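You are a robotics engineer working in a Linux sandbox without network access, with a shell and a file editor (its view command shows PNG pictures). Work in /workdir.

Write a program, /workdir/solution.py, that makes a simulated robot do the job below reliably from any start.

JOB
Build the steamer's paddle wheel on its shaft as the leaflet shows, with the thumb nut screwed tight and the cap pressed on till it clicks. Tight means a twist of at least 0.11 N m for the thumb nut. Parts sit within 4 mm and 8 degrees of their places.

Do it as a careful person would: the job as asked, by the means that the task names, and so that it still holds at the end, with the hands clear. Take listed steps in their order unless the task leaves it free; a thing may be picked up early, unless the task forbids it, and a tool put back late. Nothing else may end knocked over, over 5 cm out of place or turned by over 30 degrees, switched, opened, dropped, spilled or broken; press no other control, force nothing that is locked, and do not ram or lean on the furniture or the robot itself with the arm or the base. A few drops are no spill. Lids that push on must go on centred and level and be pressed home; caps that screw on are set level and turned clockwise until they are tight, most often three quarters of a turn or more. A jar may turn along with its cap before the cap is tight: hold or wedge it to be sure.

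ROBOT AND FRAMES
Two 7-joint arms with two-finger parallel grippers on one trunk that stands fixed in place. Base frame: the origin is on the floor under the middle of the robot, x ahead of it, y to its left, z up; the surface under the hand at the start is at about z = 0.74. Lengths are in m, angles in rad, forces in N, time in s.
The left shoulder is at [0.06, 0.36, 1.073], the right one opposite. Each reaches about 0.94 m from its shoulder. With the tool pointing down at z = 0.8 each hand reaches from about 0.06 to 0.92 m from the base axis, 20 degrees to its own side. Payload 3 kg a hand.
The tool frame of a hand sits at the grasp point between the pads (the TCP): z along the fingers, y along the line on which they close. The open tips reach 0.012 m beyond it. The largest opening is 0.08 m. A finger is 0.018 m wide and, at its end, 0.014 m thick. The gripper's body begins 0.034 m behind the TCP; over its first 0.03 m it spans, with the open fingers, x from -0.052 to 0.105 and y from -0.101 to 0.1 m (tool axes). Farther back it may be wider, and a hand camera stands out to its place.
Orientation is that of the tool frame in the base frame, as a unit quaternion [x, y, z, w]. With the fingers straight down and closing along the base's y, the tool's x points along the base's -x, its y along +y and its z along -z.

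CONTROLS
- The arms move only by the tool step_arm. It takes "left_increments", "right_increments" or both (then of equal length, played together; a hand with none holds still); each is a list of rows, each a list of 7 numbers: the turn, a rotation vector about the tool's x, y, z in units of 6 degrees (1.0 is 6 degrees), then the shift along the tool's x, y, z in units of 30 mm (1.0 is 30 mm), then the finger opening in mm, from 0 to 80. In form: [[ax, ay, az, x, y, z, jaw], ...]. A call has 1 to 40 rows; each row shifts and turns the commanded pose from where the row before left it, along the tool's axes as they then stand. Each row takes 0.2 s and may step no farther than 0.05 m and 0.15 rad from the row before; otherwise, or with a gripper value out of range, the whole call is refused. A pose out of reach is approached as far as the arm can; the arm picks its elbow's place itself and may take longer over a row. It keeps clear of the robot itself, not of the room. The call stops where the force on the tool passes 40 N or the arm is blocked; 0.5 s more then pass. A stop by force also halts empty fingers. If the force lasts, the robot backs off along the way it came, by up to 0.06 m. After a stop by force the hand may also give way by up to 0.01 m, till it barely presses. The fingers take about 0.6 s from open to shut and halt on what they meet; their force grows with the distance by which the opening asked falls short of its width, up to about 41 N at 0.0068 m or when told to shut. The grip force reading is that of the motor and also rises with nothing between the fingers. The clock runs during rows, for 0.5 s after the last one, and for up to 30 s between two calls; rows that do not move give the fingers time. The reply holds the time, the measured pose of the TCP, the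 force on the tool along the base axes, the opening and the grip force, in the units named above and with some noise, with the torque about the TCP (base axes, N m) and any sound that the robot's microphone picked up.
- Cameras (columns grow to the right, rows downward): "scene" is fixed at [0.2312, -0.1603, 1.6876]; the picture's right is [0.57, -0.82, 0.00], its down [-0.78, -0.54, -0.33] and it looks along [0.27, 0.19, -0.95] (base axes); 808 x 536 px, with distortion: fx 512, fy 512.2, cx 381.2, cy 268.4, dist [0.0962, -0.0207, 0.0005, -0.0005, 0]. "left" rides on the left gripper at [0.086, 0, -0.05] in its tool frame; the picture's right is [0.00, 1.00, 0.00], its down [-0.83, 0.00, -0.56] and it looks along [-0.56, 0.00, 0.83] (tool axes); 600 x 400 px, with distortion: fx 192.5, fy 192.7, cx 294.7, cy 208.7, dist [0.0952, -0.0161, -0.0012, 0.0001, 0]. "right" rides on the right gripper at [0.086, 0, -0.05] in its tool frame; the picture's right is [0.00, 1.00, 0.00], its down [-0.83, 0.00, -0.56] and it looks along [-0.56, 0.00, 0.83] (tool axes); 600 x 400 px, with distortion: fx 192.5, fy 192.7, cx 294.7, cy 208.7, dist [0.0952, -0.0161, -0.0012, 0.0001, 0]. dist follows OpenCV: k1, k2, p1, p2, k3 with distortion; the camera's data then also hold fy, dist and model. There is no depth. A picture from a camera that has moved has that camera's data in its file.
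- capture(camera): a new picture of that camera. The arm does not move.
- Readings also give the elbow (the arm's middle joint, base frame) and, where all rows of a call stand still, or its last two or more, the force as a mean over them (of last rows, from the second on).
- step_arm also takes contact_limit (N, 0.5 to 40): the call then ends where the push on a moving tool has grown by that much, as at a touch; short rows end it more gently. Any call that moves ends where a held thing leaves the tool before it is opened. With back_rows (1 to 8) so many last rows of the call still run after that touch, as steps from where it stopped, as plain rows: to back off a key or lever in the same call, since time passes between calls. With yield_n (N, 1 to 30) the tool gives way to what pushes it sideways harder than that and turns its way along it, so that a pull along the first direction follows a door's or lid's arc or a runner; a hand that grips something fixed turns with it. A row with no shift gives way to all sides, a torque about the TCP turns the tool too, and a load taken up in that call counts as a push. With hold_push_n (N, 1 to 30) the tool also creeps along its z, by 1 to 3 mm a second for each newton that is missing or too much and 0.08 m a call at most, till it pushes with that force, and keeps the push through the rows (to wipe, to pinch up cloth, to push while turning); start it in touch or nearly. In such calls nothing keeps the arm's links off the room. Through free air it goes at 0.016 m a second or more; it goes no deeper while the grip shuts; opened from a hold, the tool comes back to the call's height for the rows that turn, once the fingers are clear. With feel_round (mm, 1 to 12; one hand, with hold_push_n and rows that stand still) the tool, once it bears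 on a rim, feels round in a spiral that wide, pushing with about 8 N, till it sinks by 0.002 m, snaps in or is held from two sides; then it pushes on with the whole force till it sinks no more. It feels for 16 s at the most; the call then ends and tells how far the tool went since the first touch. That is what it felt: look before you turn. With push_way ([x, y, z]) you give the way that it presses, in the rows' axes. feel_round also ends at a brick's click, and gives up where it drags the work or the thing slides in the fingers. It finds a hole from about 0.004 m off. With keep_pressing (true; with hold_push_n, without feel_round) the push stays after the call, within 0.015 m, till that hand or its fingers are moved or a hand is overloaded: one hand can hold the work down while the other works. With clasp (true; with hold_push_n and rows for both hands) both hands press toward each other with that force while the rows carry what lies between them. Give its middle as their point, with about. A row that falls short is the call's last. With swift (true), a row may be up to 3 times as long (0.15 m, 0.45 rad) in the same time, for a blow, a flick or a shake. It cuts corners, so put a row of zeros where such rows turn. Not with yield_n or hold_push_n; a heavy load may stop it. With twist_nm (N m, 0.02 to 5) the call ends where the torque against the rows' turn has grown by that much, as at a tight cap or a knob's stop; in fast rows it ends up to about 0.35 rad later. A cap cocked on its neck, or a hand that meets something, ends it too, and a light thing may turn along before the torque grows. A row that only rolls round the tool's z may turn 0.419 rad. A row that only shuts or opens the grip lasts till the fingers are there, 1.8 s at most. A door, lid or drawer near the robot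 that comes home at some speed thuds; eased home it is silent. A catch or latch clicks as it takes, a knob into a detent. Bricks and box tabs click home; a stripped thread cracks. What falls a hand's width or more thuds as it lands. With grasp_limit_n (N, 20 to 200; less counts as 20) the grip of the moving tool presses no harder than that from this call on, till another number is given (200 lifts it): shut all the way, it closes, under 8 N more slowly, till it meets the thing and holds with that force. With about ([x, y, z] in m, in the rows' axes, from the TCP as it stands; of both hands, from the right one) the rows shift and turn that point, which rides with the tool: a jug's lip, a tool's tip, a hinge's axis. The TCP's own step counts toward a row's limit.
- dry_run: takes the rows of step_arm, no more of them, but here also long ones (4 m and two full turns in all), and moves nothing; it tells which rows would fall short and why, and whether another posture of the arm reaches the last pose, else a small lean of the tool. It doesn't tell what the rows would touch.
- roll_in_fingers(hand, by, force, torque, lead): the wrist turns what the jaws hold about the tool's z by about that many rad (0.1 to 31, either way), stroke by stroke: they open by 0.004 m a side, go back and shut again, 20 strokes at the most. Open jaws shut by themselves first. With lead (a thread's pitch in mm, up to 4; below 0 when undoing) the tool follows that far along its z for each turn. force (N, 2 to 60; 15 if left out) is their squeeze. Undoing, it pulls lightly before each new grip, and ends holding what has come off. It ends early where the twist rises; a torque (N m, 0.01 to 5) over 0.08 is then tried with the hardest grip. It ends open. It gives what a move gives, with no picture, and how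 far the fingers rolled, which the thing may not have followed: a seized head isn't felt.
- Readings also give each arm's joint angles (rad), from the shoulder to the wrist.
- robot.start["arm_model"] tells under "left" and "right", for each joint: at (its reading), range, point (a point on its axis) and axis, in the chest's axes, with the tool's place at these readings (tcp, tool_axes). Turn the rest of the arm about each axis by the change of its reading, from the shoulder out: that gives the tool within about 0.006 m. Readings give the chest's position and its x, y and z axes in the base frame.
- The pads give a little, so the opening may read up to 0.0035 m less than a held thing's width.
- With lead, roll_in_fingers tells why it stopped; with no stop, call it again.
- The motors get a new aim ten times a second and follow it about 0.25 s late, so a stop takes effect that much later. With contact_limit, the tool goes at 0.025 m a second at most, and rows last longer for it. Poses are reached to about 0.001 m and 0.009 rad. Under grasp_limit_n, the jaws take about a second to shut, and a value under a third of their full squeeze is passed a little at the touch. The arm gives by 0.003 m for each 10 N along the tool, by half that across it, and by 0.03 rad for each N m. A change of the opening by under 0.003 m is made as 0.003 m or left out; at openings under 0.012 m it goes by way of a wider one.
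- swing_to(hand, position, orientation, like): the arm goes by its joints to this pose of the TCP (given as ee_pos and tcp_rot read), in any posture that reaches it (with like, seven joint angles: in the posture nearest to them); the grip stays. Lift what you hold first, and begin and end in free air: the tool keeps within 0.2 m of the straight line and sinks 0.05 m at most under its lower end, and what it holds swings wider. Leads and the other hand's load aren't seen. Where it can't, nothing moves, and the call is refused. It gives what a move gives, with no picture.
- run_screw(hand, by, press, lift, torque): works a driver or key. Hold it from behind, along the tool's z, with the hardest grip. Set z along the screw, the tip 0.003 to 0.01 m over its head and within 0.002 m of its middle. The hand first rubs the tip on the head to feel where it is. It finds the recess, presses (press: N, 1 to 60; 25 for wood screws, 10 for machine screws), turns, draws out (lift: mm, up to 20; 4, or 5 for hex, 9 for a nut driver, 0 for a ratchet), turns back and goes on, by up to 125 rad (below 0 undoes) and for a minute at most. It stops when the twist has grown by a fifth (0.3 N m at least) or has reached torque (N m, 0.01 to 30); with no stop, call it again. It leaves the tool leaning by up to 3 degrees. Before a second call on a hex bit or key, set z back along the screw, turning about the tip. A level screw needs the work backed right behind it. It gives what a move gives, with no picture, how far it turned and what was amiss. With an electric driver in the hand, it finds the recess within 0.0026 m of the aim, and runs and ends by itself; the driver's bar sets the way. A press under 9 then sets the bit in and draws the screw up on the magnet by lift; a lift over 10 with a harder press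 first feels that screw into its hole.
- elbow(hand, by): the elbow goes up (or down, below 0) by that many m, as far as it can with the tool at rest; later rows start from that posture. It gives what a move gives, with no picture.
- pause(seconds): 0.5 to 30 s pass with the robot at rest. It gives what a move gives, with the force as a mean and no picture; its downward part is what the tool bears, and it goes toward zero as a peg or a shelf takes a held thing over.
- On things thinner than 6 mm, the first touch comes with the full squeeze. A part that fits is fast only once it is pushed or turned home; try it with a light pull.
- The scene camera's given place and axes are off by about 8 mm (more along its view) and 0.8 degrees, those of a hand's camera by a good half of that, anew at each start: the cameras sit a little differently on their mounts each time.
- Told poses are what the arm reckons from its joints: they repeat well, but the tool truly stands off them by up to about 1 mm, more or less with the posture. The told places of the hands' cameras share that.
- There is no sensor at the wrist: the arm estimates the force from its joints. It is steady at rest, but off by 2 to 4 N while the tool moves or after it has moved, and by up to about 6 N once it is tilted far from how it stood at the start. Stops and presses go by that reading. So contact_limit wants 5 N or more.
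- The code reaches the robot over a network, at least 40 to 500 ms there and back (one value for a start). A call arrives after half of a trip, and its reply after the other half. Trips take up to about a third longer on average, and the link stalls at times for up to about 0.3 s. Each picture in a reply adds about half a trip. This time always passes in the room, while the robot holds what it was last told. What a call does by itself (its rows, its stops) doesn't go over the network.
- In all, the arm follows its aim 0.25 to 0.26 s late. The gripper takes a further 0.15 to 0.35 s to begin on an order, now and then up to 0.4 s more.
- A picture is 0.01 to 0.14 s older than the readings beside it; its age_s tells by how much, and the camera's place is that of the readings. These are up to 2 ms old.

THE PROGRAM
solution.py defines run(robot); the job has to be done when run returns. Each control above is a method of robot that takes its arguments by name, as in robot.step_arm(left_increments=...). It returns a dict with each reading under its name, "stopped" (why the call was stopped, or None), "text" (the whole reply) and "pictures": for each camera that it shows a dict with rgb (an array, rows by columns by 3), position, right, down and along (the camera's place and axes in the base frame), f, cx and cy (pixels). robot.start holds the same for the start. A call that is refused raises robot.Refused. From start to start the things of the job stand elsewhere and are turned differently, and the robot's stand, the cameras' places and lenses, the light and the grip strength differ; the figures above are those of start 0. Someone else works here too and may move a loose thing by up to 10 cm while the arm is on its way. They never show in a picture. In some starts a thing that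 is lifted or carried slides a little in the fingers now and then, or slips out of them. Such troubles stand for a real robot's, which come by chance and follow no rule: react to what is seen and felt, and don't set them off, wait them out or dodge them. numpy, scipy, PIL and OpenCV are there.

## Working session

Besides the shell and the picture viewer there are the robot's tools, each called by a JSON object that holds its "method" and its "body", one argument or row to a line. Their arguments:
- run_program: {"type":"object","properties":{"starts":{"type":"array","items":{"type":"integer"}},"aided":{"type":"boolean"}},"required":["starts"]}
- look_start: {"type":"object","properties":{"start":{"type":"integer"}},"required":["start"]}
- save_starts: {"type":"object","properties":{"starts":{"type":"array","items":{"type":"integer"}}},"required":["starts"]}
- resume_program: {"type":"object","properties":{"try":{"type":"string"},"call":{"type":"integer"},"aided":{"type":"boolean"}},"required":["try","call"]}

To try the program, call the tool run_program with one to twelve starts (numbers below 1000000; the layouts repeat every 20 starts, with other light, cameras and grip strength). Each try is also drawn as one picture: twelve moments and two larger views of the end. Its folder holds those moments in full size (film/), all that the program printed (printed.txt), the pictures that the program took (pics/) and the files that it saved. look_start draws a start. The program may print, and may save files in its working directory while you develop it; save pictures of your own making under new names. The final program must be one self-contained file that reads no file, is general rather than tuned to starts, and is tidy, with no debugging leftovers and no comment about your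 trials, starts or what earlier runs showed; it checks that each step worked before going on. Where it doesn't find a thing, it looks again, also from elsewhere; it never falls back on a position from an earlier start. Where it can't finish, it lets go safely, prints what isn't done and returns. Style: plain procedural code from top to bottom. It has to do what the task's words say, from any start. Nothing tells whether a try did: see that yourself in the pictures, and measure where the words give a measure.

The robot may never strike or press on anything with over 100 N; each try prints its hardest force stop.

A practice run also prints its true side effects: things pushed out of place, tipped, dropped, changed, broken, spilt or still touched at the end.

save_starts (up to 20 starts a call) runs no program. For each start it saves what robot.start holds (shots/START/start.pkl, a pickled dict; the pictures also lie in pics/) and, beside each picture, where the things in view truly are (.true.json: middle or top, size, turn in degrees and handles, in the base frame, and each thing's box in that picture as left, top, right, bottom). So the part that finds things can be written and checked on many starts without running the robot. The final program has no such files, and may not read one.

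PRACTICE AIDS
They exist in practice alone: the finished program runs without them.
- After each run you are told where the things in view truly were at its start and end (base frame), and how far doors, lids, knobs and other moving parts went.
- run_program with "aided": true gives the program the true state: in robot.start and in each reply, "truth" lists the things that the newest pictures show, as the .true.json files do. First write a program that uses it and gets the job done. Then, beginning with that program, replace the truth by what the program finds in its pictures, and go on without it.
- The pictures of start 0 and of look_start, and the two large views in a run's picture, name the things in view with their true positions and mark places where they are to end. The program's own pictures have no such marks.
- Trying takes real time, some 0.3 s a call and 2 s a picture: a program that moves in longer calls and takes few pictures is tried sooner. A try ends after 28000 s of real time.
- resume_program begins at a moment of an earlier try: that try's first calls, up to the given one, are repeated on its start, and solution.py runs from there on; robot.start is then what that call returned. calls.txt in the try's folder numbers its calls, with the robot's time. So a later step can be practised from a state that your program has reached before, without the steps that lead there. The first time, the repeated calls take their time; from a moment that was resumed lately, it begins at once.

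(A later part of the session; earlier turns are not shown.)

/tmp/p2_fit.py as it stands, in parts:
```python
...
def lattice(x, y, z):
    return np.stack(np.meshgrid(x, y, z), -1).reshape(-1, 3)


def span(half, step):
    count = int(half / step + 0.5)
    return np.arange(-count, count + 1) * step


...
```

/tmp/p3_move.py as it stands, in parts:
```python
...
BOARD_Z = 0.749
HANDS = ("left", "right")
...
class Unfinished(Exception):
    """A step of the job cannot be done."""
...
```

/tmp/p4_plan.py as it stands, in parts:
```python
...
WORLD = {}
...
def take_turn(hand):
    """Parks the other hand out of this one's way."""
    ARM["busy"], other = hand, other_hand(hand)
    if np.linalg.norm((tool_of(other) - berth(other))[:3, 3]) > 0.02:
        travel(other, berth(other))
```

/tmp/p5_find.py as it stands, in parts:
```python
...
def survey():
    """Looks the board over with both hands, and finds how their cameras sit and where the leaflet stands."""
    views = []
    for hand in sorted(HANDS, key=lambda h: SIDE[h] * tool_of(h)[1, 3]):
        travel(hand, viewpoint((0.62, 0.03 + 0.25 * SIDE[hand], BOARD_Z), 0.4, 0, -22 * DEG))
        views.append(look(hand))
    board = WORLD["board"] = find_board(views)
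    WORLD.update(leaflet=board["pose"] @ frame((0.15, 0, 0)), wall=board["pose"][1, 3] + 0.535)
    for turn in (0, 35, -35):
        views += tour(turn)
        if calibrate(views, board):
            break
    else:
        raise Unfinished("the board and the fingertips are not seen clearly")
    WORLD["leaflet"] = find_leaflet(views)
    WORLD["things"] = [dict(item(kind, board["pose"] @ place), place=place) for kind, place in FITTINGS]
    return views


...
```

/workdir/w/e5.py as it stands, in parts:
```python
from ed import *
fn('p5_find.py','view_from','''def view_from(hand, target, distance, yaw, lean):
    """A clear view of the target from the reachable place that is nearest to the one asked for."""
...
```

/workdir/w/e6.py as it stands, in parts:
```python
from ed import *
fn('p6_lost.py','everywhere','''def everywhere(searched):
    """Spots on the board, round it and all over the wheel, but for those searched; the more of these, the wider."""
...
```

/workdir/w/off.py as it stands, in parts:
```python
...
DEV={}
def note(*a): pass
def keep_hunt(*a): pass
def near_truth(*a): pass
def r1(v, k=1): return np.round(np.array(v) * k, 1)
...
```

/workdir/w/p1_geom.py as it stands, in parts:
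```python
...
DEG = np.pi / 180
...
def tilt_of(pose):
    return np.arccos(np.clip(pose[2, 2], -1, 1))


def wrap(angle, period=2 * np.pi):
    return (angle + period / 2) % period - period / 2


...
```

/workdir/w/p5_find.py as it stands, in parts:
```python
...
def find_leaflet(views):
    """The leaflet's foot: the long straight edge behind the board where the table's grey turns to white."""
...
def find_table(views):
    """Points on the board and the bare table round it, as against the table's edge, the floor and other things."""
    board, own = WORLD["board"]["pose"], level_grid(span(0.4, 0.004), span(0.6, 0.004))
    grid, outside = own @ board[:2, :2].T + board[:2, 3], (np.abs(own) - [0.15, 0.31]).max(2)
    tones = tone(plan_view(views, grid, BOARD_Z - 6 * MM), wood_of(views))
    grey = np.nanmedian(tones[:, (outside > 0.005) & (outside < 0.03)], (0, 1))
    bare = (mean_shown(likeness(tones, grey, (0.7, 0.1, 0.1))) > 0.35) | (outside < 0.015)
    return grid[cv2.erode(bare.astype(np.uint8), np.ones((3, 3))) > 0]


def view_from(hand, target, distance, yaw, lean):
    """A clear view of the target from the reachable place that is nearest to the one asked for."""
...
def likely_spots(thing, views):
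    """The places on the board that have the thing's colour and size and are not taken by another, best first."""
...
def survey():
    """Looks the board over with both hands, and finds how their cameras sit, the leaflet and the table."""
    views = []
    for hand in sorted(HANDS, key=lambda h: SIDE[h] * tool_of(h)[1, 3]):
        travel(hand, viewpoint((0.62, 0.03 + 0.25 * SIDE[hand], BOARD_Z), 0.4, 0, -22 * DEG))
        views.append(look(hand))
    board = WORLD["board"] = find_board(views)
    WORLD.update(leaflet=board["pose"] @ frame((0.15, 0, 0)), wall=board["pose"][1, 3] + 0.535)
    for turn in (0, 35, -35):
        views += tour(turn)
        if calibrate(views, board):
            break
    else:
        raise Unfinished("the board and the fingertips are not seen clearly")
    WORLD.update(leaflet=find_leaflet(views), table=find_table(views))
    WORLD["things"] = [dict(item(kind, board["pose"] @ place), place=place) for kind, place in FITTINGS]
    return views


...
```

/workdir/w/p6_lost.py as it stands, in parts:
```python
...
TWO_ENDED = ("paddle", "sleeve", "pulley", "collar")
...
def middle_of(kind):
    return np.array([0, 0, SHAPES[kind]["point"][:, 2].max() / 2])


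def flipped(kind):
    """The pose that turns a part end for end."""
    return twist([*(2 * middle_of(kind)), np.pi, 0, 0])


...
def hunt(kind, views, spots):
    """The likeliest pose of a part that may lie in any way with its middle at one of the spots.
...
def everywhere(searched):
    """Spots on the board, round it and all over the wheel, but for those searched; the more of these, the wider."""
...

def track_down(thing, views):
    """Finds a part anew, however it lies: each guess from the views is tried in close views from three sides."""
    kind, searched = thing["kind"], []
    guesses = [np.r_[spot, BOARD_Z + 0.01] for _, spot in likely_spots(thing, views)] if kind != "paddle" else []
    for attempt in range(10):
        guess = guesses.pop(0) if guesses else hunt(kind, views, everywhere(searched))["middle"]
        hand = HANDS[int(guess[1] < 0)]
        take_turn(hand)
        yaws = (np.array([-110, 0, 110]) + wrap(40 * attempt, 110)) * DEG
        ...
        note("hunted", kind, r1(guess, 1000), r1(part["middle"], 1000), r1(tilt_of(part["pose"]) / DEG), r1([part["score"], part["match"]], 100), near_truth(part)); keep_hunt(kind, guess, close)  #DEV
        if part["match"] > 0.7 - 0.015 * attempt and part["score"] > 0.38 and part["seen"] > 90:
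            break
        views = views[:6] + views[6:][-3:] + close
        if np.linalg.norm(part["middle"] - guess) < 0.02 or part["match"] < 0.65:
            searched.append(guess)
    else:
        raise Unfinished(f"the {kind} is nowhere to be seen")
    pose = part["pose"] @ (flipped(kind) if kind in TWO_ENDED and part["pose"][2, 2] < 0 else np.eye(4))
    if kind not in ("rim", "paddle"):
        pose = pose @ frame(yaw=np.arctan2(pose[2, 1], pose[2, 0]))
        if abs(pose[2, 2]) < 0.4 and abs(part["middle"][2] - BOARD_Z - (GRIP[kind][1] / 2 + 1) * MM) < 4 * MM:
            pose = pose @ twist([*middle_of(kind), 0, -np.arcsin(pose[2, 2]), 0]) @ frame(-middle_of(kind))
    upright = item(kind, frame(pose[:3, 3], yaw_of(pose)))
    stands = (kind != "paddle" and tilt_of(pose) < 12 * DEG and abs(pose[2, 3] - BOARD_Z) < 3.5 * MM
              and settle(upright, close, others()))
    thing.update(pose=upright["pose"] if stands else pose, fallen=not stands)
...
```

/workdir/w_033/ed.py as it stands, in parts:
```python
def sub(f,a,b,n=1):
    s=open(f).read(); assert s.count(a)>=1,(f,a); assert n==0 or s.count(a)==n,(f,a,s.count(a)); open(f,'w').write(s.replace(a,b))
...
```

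View /workdir/w/a.png

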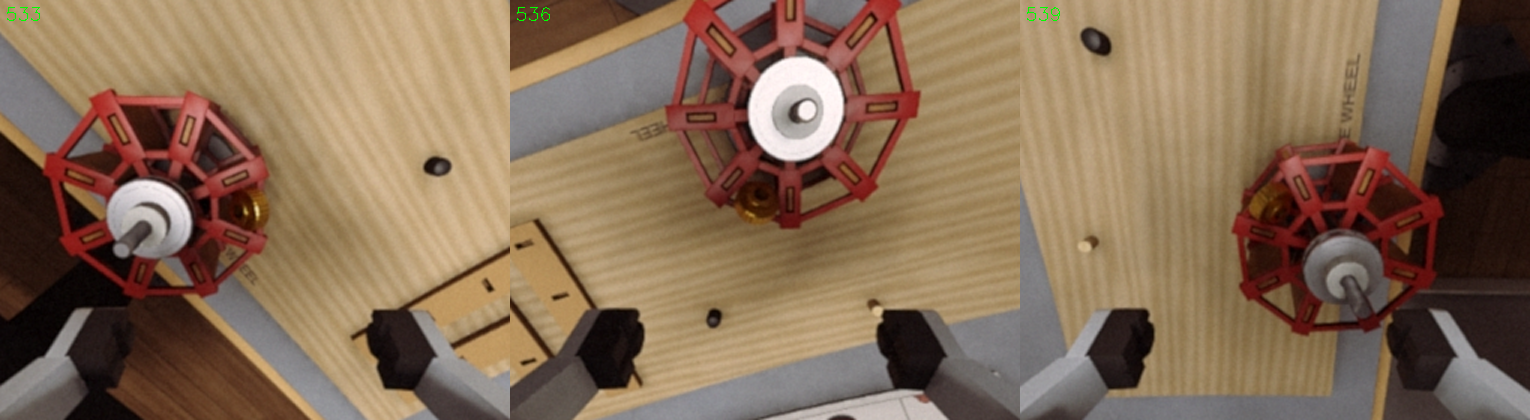

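```bash
cd /workdir/w; cat > e9.py <<'E'
from ed import *
f='p5_find.py'
sub(f,'''    return grid[cv2.erode(bare''','''    bare &= (np.abs((grid - WORLD["leaflet"][:2, 3]) @ WORLD["leaflet"][:2, :2] - (0.3, 0)) > (0.3, 0.23)).any(2)
    return grid[cv2.erode(bare''')
sub(f,'''as against the table's edge, the floor and other things.''','''as against its edge, the floor, the leaflet and the like.''')
sub(f,'''    WORLD.update(leaflet=find_leaflet(views), table=find_table(views))
''','''    WORLD["leaflet"] = find_leaflet(views)
    WORLD["table"] = find_table(views)
''')
f='p6_lost.py'
s=open(f).read(); a=s.index('def track_down'); b=s.index('    pose = part["pose"] @ (flipped(kind) if kind in TWO_ENDED')
s=s[:a]+'''def seek(thing, views):
    """A lost part's fitted pose, with close views of it from three sides; guess after guess is tried in such views.

    The longer the search goes on, the less clear the best find so far needs to be.
    """
    kind, searched, best = thing["kind"], [], ({"belief": -1},)
    guesses = [np.r_[spot, BOARD_Z + 0.01] for _, spot in likely_spots(thing, views)] if kind != "paddle" else []
    for attempt in range(10):
        guess = guesses.pop(0) if guesses else hunt(kind, views, everywhere(searched))["middle"]
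        hand = HANDS[int(guess[1] < 0)]
        yaws = (np.array([-110, 0, 110]) + wrap(40 * attempt, 110)) * DEG
        take_turn(hand)
        try:
            close = [view_from(hand, guess, 0.15 + middle_of(kind)[2], yaw, -15 * DEG) for yaw in yaws]
        except Setback:
            searched.append(guess)
            continue
        part = hunt(kind, close, guess + lattice(*[span(0.028, 0.004)] * 3))
        note("hunted", kind, r1(guess, 1000), r1(part["middle"], 1000), r1(tilt_of(part["pose"]) / DEG), r1([part["score"], part["match"]], 100), near_truth(part)); keep_hunt(kind, guess, close)  #DEV
        views = views[:6] + views[6:][-3:] + close
        if np.linalg.norm(part["middle"] - guess) < 0.02 or part["match"] < 0.65:
            searched.append(guess)
        part["belief"] = min(part["match"] / 0.7, (part["score"] + 0.6) / 0.98) * (part["seen"] > 90)
        best = (part, close) if part["belief"] > best[0]["belief"] else best
        if best[0]["belief"] > 1 - 0.025 * attempt:
            return best
    raise Unfinished(f"the {kind} is nowhere to be seen")


def track_down(thing, views):
    """Finds a part anew, and whether it stands as usual or lies in some other way."""
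    kind, (part, close) = thing["kind"], seek(thing, views)
'''+s[b:]
open(f,'w').write(s)
E
python3 e9.py; python3 - <<'E'
from ed import *
sub('t85.py',"J=[(","J=[('039_start724',4,(734,-109,855)),('039_start730',3,(670,-33,853)),('039_start722',0,(423,-26,783)),('039_start729',3,(541,36,850))]+[(")
E
for r in 724 730 722 729; do grep "hunted" /workdir/runs/039_start$r/log.txt | cut -c1-40 | cat -n; done; time python3 t85.py 039
```

```text
     1	  hunted sleeve [621.  -85.4 759. ] [621
     2	  hunted cap [682.5 -32.9 759. ] [673.7 
     3	  hunted cap [675.  -49.4 759. ] [677.6 
     4	  hunted cap [679.5 189.1 759. ] [647.  
     5	  hunted cap [ 734.7 -109.5  856.7] [ 73
     6	  hunted cap [877.1  73.2 787.1] [876.6 
     7	  hunted cap [854.1 -58.9 760.9] [855.7 
     8	  hunted cap [ 858.3 -213.6  799.4] [ 84
     9	  hunted cap [ 850.5 -204.4  769.2] [ 84
     1	  hunted paddle [ 569.9 -145.   751.5] [
     2	  hunted rim [579.4 191.9 759. ] [579.4 
     3	  hunted rim [660.4 212.9 759. ] [660.9 
     4	  hunted pulley [ 489.4 -190.6  759. ] [
     5	  hunted pulley [ 490.9 -157.6  759. ] [
     6	  hunted pulley [ 493.9 -103.6  759. ] [
     7	  hunted pulley [894.3 300.1 767.2] [912
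     8	  hunted pulley [872.8 110.4 770.6] [884
     1	  hunted paddle [ 290.4 -227.7  784.1] [
     2	  hunted paddle [417.2  27.9 896.5] [400
     3	  hunted paddle [422.7 -26.3 783.3] [424
     4	  hunted paddle [417.3  74.1 751.2] [417
     5	  hunted paddle [ 279.8 -272.   797.8] [
     6	  hunted paddle [382.  184.7 750.8] [382
     7	  hunted paddle [417.5  74.3 750.8] [417
     8	  hunted paddle [421.2 -27.3 783.5] [420
     9	  hunted paddle [381.7 184.8 750.7] [382
    10	  hunted paddle [435.8 101.1 784.6] [435
     1	  hunted paddle [ 521.8 -111.1  752.1] [
     2	  hunted nut [569.4 142.4 759. ] [571.3 
     3	  hunted nut [ 596.5 -267.2  757.7] [ 60
     4	  hunted nut [544.   33.  846.7] [544.2 
     5	  hunted nut [ 719.8 -198.6  757.9] [ 72
     6	  hunted nut [563.9  82.8 834.2] [571.1 
     7	  hunted nut [544.3  36.8 866.7] [546.1 
039_start724 cap tour [474, 477, 480, 485, 488, 491]
   [726.7 -11.1 758.6] board [108.2  32.5   9.2] s37 m76 n70 err 138 29s
   [686.1 -35.  752.5] board [67.9  7.9  3.1] s29 m53 n87 err 135 24s
   [ 735.  -109.7  856.6] board [118.  -66.  107.2] s31 m79 n136 err 2 23s
039_start730 pulley tour [545, 548, 551, 556, 559, 562]
   [785.2  13.7 898.6] board [112.1  44.2 149.6] s61 m49 n126 err 132 34s
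   [765.2 -86.2 890.7] board [101.6 -57.2 141.7] s57 m29 n343 err 115 28s
   [794.1  11.3 866.8] board [121.1  42.7 117.8] s55 m24 n443 err 132 26s
   [906.6 297.3 799.9] board [205.9 338.   51. ] s40 m62 n302 err 410 23s
039_start722 paddle tour [198, 201, 204, 209, 212, 215]
   [ 304.2 -257.2  797.2] board [-140.9 -239.7   48.4] s31 m40 n474 err 260 23s
   [ 293.  -314.   779.9] board [-146.  -297.3   31.1] s23 m51 n338 err 316 22s
   [ 288.5 -178.1  781.6] board [-165.  -162.6   32.8] s31 m51 n443 err 203 20s
   [ 289.5 -214.5  783. ] board [-160.1 -198.7   34.3] s40 m50 n342 err 231 17s
039_start729 nut tour [445, 448, 451, 456, 459, 462]
   [544.1  33.  846.6] board [-70.8  36.6  97.7] s32 m76 n255 err 5 29s
real	2m40.560s
user	4m25.136s
sys	0m4.138s
```

```bash
cd /workdir/w && wc -l p?_*.py && cat p6_lost.py
```

```text
  186 p1_geom.py
  265 p2_fit.py
  153 p3_move.py
  116 p4_plan.py
  268 p5_find.py
  212 p6_lost.py
  714 p7_job.py
 1914 total


# ---------------------------------------------------------------- finding a part that has fallen

RANDOM = np.random.default_rng(0)
TWO_ENDED = ("paddle", "sleeve", "pulley", "collar")
# For each round of the random search: how many poses are kept, how far they are varied (mm), and the blur (pixels).
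ROUNDS = 2 * [(500, 6, 3)] + 2 * [(250, 5, 2.5)] + 2 * [(120, 4, 2)] + 2 * [(60, 3, 1.5)] + 2 * [(30, 2, 1)]
ROUNDS += [(12, 1, 0.8)]


def middle_of(kind):
    return np.array([0, 0, SHAPES[kind]["point"][:, 2].max() / 2])


def flipped(kind):
    """The pose that turns a part end for end."""
    return twist([*(2 * middle_of(kind)), np.pi, 0, 0])


def cloud(thing):
    return apply(thing["pose"], SHAPES[thing["kind"]]["point"])


def depth_map(view):
    """For each pixel, how far the camera sees before a known thing or its own hand is in the way.

    Against a background other than the board or the bare table, nothing that lies low counts as seen.
    """
    height, width = view["rgb"].shape[:2]
    grid = level_grid(np.arange(0.5, height, 2), np.arange(0.5, width, 2))[..., ::-1]
    rays = cv2.undistortPoints(grid.reshape(-1, 1, 2), view["lens"], view["dist"])[:, 0]
    camera, shares = camera_of(view), np.zeros(len(rays))
    far = apply(camera, np.c_[rays, np.ones(len(rays))])
    for some in batches(len(rays), 2000):
        shares[some] = np.max([cover(*block, camera[:3, 3], far[some]) for block in others() + hand_blocks(view)], 0)
    ways = far - camera[:3, 3]
    to_table, to_low = ((camera[2, 3] - BOARD_Z - z) / np.maximum(-ways[:, 2], 0.01) for z in (-6 * MM, 0.055))
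    bare = cKDTree(WORLD["table"]).query(camera[:2, 3] + to_table[:, None] * ways[:, :2], distance_upper_bound=4 * MM)[0]
    depth = np.minimum(1 - shares, np.where(np.isfinite(bare), 1, to_low)).astype(np.float32)
    return cv2.resize(depth.reshape(grid.shape[:2]), (width, height), interpolation=cv2.INTER_NEAREST)


def clues(view, kind, known):
    """For each pixel its likeness to the kind, its slope products and that likeness's slopes, known things left out."""
    if "depth" not in view:
        view["depth"] = depth_map(view)
    like = likeness(tone(view["smooth"] + 2, wood_of([view])[0]), *LOOKS[kind][2:])
    for thing in known:
        local = apply(inv(camera_of(view)), cloud(thing))
        if thing["kind"] == kind and (local[:, 2] > 0.02).all():
            outline = cv2.convexHull(project(view, local).round().astype(np.int32))
            like = np.minimum(like, cv2.erode(cv2.fillConvexPoly(np.ones_like(like), outline, 0.2), np.ones((3, 3))))
    fresh = np.ones(like.shape)
    fresh[tuple(visible_edges(view, known, apart=0)["uv"].round().astype(int).T[::-1])] = 0
    edges = np.dstack([slope_products(view), *slopes(like)]) * cv2.erode(fresh, np.ones((3, 3)))[..., None]
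    return np.dstack([like, edges]).astype(np.float32)


def clues_at(view, image, local):
    """The clues at points in the camera's frame, how near the points are, and whether the picture shows them."""
    uv = (project(view, local) + 0.5).astype(int)
    column, row = np.clip(uv, 0, np.array(image.shape[1::-1]) - 1).T
    shown = (uv[:, 0] == column) & (uv[:, 1] == row) & (local[:, 2] < view["depth"][row, column] + 2 * MM)
    return image[row, column].T, np.linalg.norm(local, axis=1) ** -3, shown


def agreement(views, images, blur, kind, middles, turns):
    """How well the clues bear out a part at each of many poses, given by its middle and its rotation matrix."""
    model, scores, total = SHAPES[kind], 0, 0
    count = int((60 if len(turns) > 1 else 480) / (1 - 0.9 * model["smooth"].mean()))
    some = np.searchsorted(np.cumsum(model["span"]), (np.arange(count) + 0.5) / count * model["span"].sum())
    point, along, n1, n2 = (model[key][some] for key in ("point", "along", "n1", "n2"))
    point, sense = point - middle_of(kind), np.sign((np.cross(n1, n2) * along).sum(1))
    for view, image in zip(views, images):
        back = inv(camera_of(view))
        axes, origins = back[:3, :3] @ turns, apply(back, middles)
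        eye = -np.einsum("nij,ni->nj", axes, origins)
        face1, face2 = (eye @ n.T > (point * n).sum(1) for n in (n1, n2))
        pose, edge = np.nonzero(np.where(model["smooth"][some], face1 != face2, face1 | face2 & ~model["hole"][some]))
        local = (point @ axes.transpose(0, 2, 1))[pose, edge] + origins[pose]
        run = (along @ axes.transpose(0, 2, 1))[pose, edge]
        dx, dy = unit(run[:, :2] * local[:, 2:] - local[:, :2] * run[:, 2:]).T
        inward = (face1 * sense - face2 * sense)[pose, edge]
        (like, xx, xy, yy, like_x, like_y), worth, shown = clues_at(view, image, local)
        value = 0.15 * like + edge_score(xx, xy, yy, -dy, dx) * (0.5 + like)
        value += 3 * (1 + blur) * inward * (like_x * dy - like_y * dx)
        worth *= np.linalg.norm(np.cross(unit(local), run), axis=1) * np.where(inward, 1, 0.2)
        scores = scores + np.bincount(pose, value * worth * shown, len(turns))
        total = total + np.bincount(pose, worth * np.where(shown, 1, 0.25), len(turns))
    return scores / total


def supported(part):
    """From 0.6 to 1, how well a pose rests on the board or on a known thing, as against floating or sinking in."""
    points = cloud(part)
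    height = points[:, 2].min() - BOARD_Z
    gap = max(min(height, cKDTree(obstacles()).query(points)[0].min() - 0.007), -height - 0.006)
    return np.clip(1.15 - gap / 0.02, 0.6, 1)


def hunt(kind, views, spots):
    """The likeliest pose of a part that may lie in any way with its middle at one of the spots.

    Random poses are tried, mostly where the views show its colour. The best, with some that stand, lie and are
    upside down always among them, are varied again and again, and at last fitted. A rim looks much the same from
    both sides and seldom turns over, so it needs clearer signs to count as upside down.
    """
    known = [thing for thing in WORLD["things"] if not thing["hand"]] + [item("board", WORLD["board"]["pose"])]
    sharp = [clues(view, kind, known) for view in views]
    points = SHAPES[kind]["point"] - middle_of(kind)
    size, odds, total, region = np.linalg.norm(points, axis=1).max(), 0, 0, cKDTree(spots)
    for view, image in zip(views, sharp):
        edgy = cv2.blur(image[..., 0], (3, 3)) * np.minimum(np.sqrt(image[..., 1] + image[..., 3]) / 8, 1)
        edgy = cv2.GaussianBlur(edgy, (0, 0), 1 + size / 0.005)
        value, worth, shown = clues_at(view, edgy, apply(inv(camera_of(view)), spots))
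        worth *= np.where(shown, 1, 0.1)
        odds, total = odds + np.log(value * shown + 0.02) * worth, total + worth
    odds = np.exp(4 * odds / total)
    middles = spots[RANDOM.choice(len(spots), 50000, p=odds / odds.sum()), None]
    turns = Rotation.random(len(middles), RANDOM).as_matrix()[:, None]
    for count, step, blur in ROUNDS:
        images = [cv2.GaussianBlur(image, (0, 0), blur) for image in sharp]
        middles[..., 2] = np.maximum(middles[..., 2], BOARD_Z - 3 * MM - (turns[..., 2, :] @ points[::23].T).min(2))
        each = middles.reshape(-1, 3), turns.reshape(-1, 3, 3)
        scores = np.concatenate([agreement(views, images, blur, kind, each[0][some], each[1][some])
                                 for some in batches(len(each[0]), 500)])
        scores = np.where(region.query(middles)[0] < 0.008, scores.reshape(len(turns), -1), -1)
        stance = np.round(turns[:, 0, 2, 2])
        favoured = np.zeros(len(turns))
        for own in (-1, 0, 1):
            favoured[np.argsort(9 * (stance != own) - scores.max(1))[:count // 6]] = 9
        best = np.argsort(-favoured - scores.max(1))[:count]
        best = best, scores.argmax(1)[best]
        change = RANDOM.normal(size=(count, 8000 // count, 6)) * RANDOM.random((count, 8000 // count, 1)) * step * MM
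        change[:, 0] = 0
        turned = Rotation.from_rotvec(change[..., 3:].reshape(-1, 3) * 2 / size).as_matrix().reshape(count, -1, 3, 3)
        middles, turns = middles[best][:, None] + change[..., :3], turned @ turns[best][:, None]
    parts = []
    for middle, turn in zip(middles[:, 0], turns[:, 0]):
        pose = frame(middle - turn @ middle_of(kind))
        pose[:3, :3] = turn
        parts.append(item(kind, pose, (3, 3, 3, 10, 10, 10)))
    if kind in ("nut", "cap"):
        parts += [dict(part, pose=part["pose"] @ flipped(kind)) for part in parts]
    for part in parts:
        fit([dict(view) for view in views], [part], others(), reaches=(4, 2.5, 1.5), slack=(0.4, 0.04))
        part.update(middle=apply(part["pose"], middle_of(kind)), match=part["match"] * supported(part))
        part["score"] = agreement(views, images, blur, kind, part["middle"][None], part["pose"][None, :3, :3])[0]
    DEV["parts"] = parts  #DEV
    return max(parts, key=lambda part: part["score"] * part["match"] * min(1, part["seen"] / 90)
               * (0.8 if kind == "rim" and part["pose"][2, 2] < 0 else 1))


def everywhere(searched):
    """Spots on the board, round it and all over the wheel, but for those searched; the more of these, the wider."""
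    far = min(0.17, 0.04 * len(searched))
    low = lattice(np.arange(-0.16 - far / 3, 0.2 + far, 0.004), span(0.38 + far, 0.004), np.arange(-0.002, 0.05, 0.004))
    high = lattice(span(0.072, 0.004), span(0.072, 0.004), np.arange(0.05, 0.15, 0.004))
    spots = np.vstack([apply(WORLD["board"]["pose"], low), apply(WORLD["wheel"]["pose"], high)])
    before_leaflet = apply(inv(WORLD["leaflet"]), spots)[:, 0] < 0.55 * (spots[:, 2] - BOARD_Z)
    return spots[before_leaflet & (cKDTree(searched[-4:] + [np.zeros(3)]).query(spots)[0] > 0.028)]


def seek(thing, views):
    """A lost part's fitted pose, with close views of it from three sides; guess after guess is tried in such views.

    The longer the search goes on, the less clear the best find so far needs to be.
    """
    kind, searched, best = thing["kind"], [], ({"belief": -1},)
    guesses = [np.r_[spot, BOARD_Z + 0.01] for _, spot in likely_spots(thing, views)] if kind != "paddle" else []
    for attempt in range(10):
        guess = guesses.pop(0) if guesses else hunt(kind, views, everywhere(searched))["middle"]
        hand = HANDS[int(guess[1] < 0)]
        yaws = (np.array([-110, 0, 110]) + wrap(40 * attempt, 110)) * DEG
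        take_turn(hand)
        try:
            close = [view_from(hand, guess, 0.15 + middle_of(kind)[2], yaw, -15 * DEG) for yaw in yaws]
        except Setback:
            searched.append(guess)
            continue
        part = hunt(kind, close, guess + lattice(*[span(0.028, 0.004)] * 3))
        note("hunted", kind, r1(guess, 1000), r1(part["middle"], 1000), r1(tilt_of(part["pose"]) / DEG), r1([part["score"], part["match"]], 100), near_truth(part)); keep_hunt(kind, guess, close)  #DEV
        views = views[:6] + views[6:][-3:] + close
        if np.linalg.norm(part["middle"] - guess) < 0.02 or part["match"] < 0.65:
            searched.append(guess)
        part["belief"] = min(part["match"] / 0.7, (part["score"] + 0.6) / 0.98) * (part["seen"] > 90)
        best = (part, close) if part["belief"] > best[0]["belief"] else best
        if best[0]["belief"] > 1 - 0.025 * attempt:
            return best
    raise Unfinished(f"the {kind} is nowhere to be seen")


def track_down(thing, views):
    """Finds a part anew, and whether it stands as usual or lies in some other way."""
    kind, (part, close) = thing["kind"], seek(thing, views)
    pose = part["pose"] @ (flipped(kind) if kind in TWO_ENDED and part["pose"][2, 2] < 0 else np.eye(4))
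    if kind not in ("rim", "paddle"):
        pose = pose @ frame(yaw=np.arctan2(pose[2, 1], pose[2, 0]))
        if abs(pose[2, 2]) < 0.4 and abs(part["middle"][2] - BOARD_Z - (GRIP[kind][1] / 2 + 1) * MM) < 4 * MM:
            pose = pose @ twist([*middle_of(kind), 0, -np.arcsin(pose[2, 2]), 0]) @ frame(-middle_of(kind))
    upright = item(kind, frame(pose[:3, 3], yaw_of(pose)))
    stands = (kind != "paddle" and tilt_of(pose) < 12 * DEG and abs(pose[2, 3] - BOARD_Z) < 3.5 * MM
              and settle(upright, close, others()))
    thing.update(pose=upright["pose"] if stands else pose, fallen=not stands)


def unmoved(thing, views):
    """Whether the views still show the thing where it was."""
    trial = loosen(dict(thing), 0.7, 0.7, 0.7, 0, 0, 0.5)
    fit(views, [trial], others(thing), reaches=(2, 1.5), slack=(0.5, 0.05))
    return trial["match"] > 0.6
```

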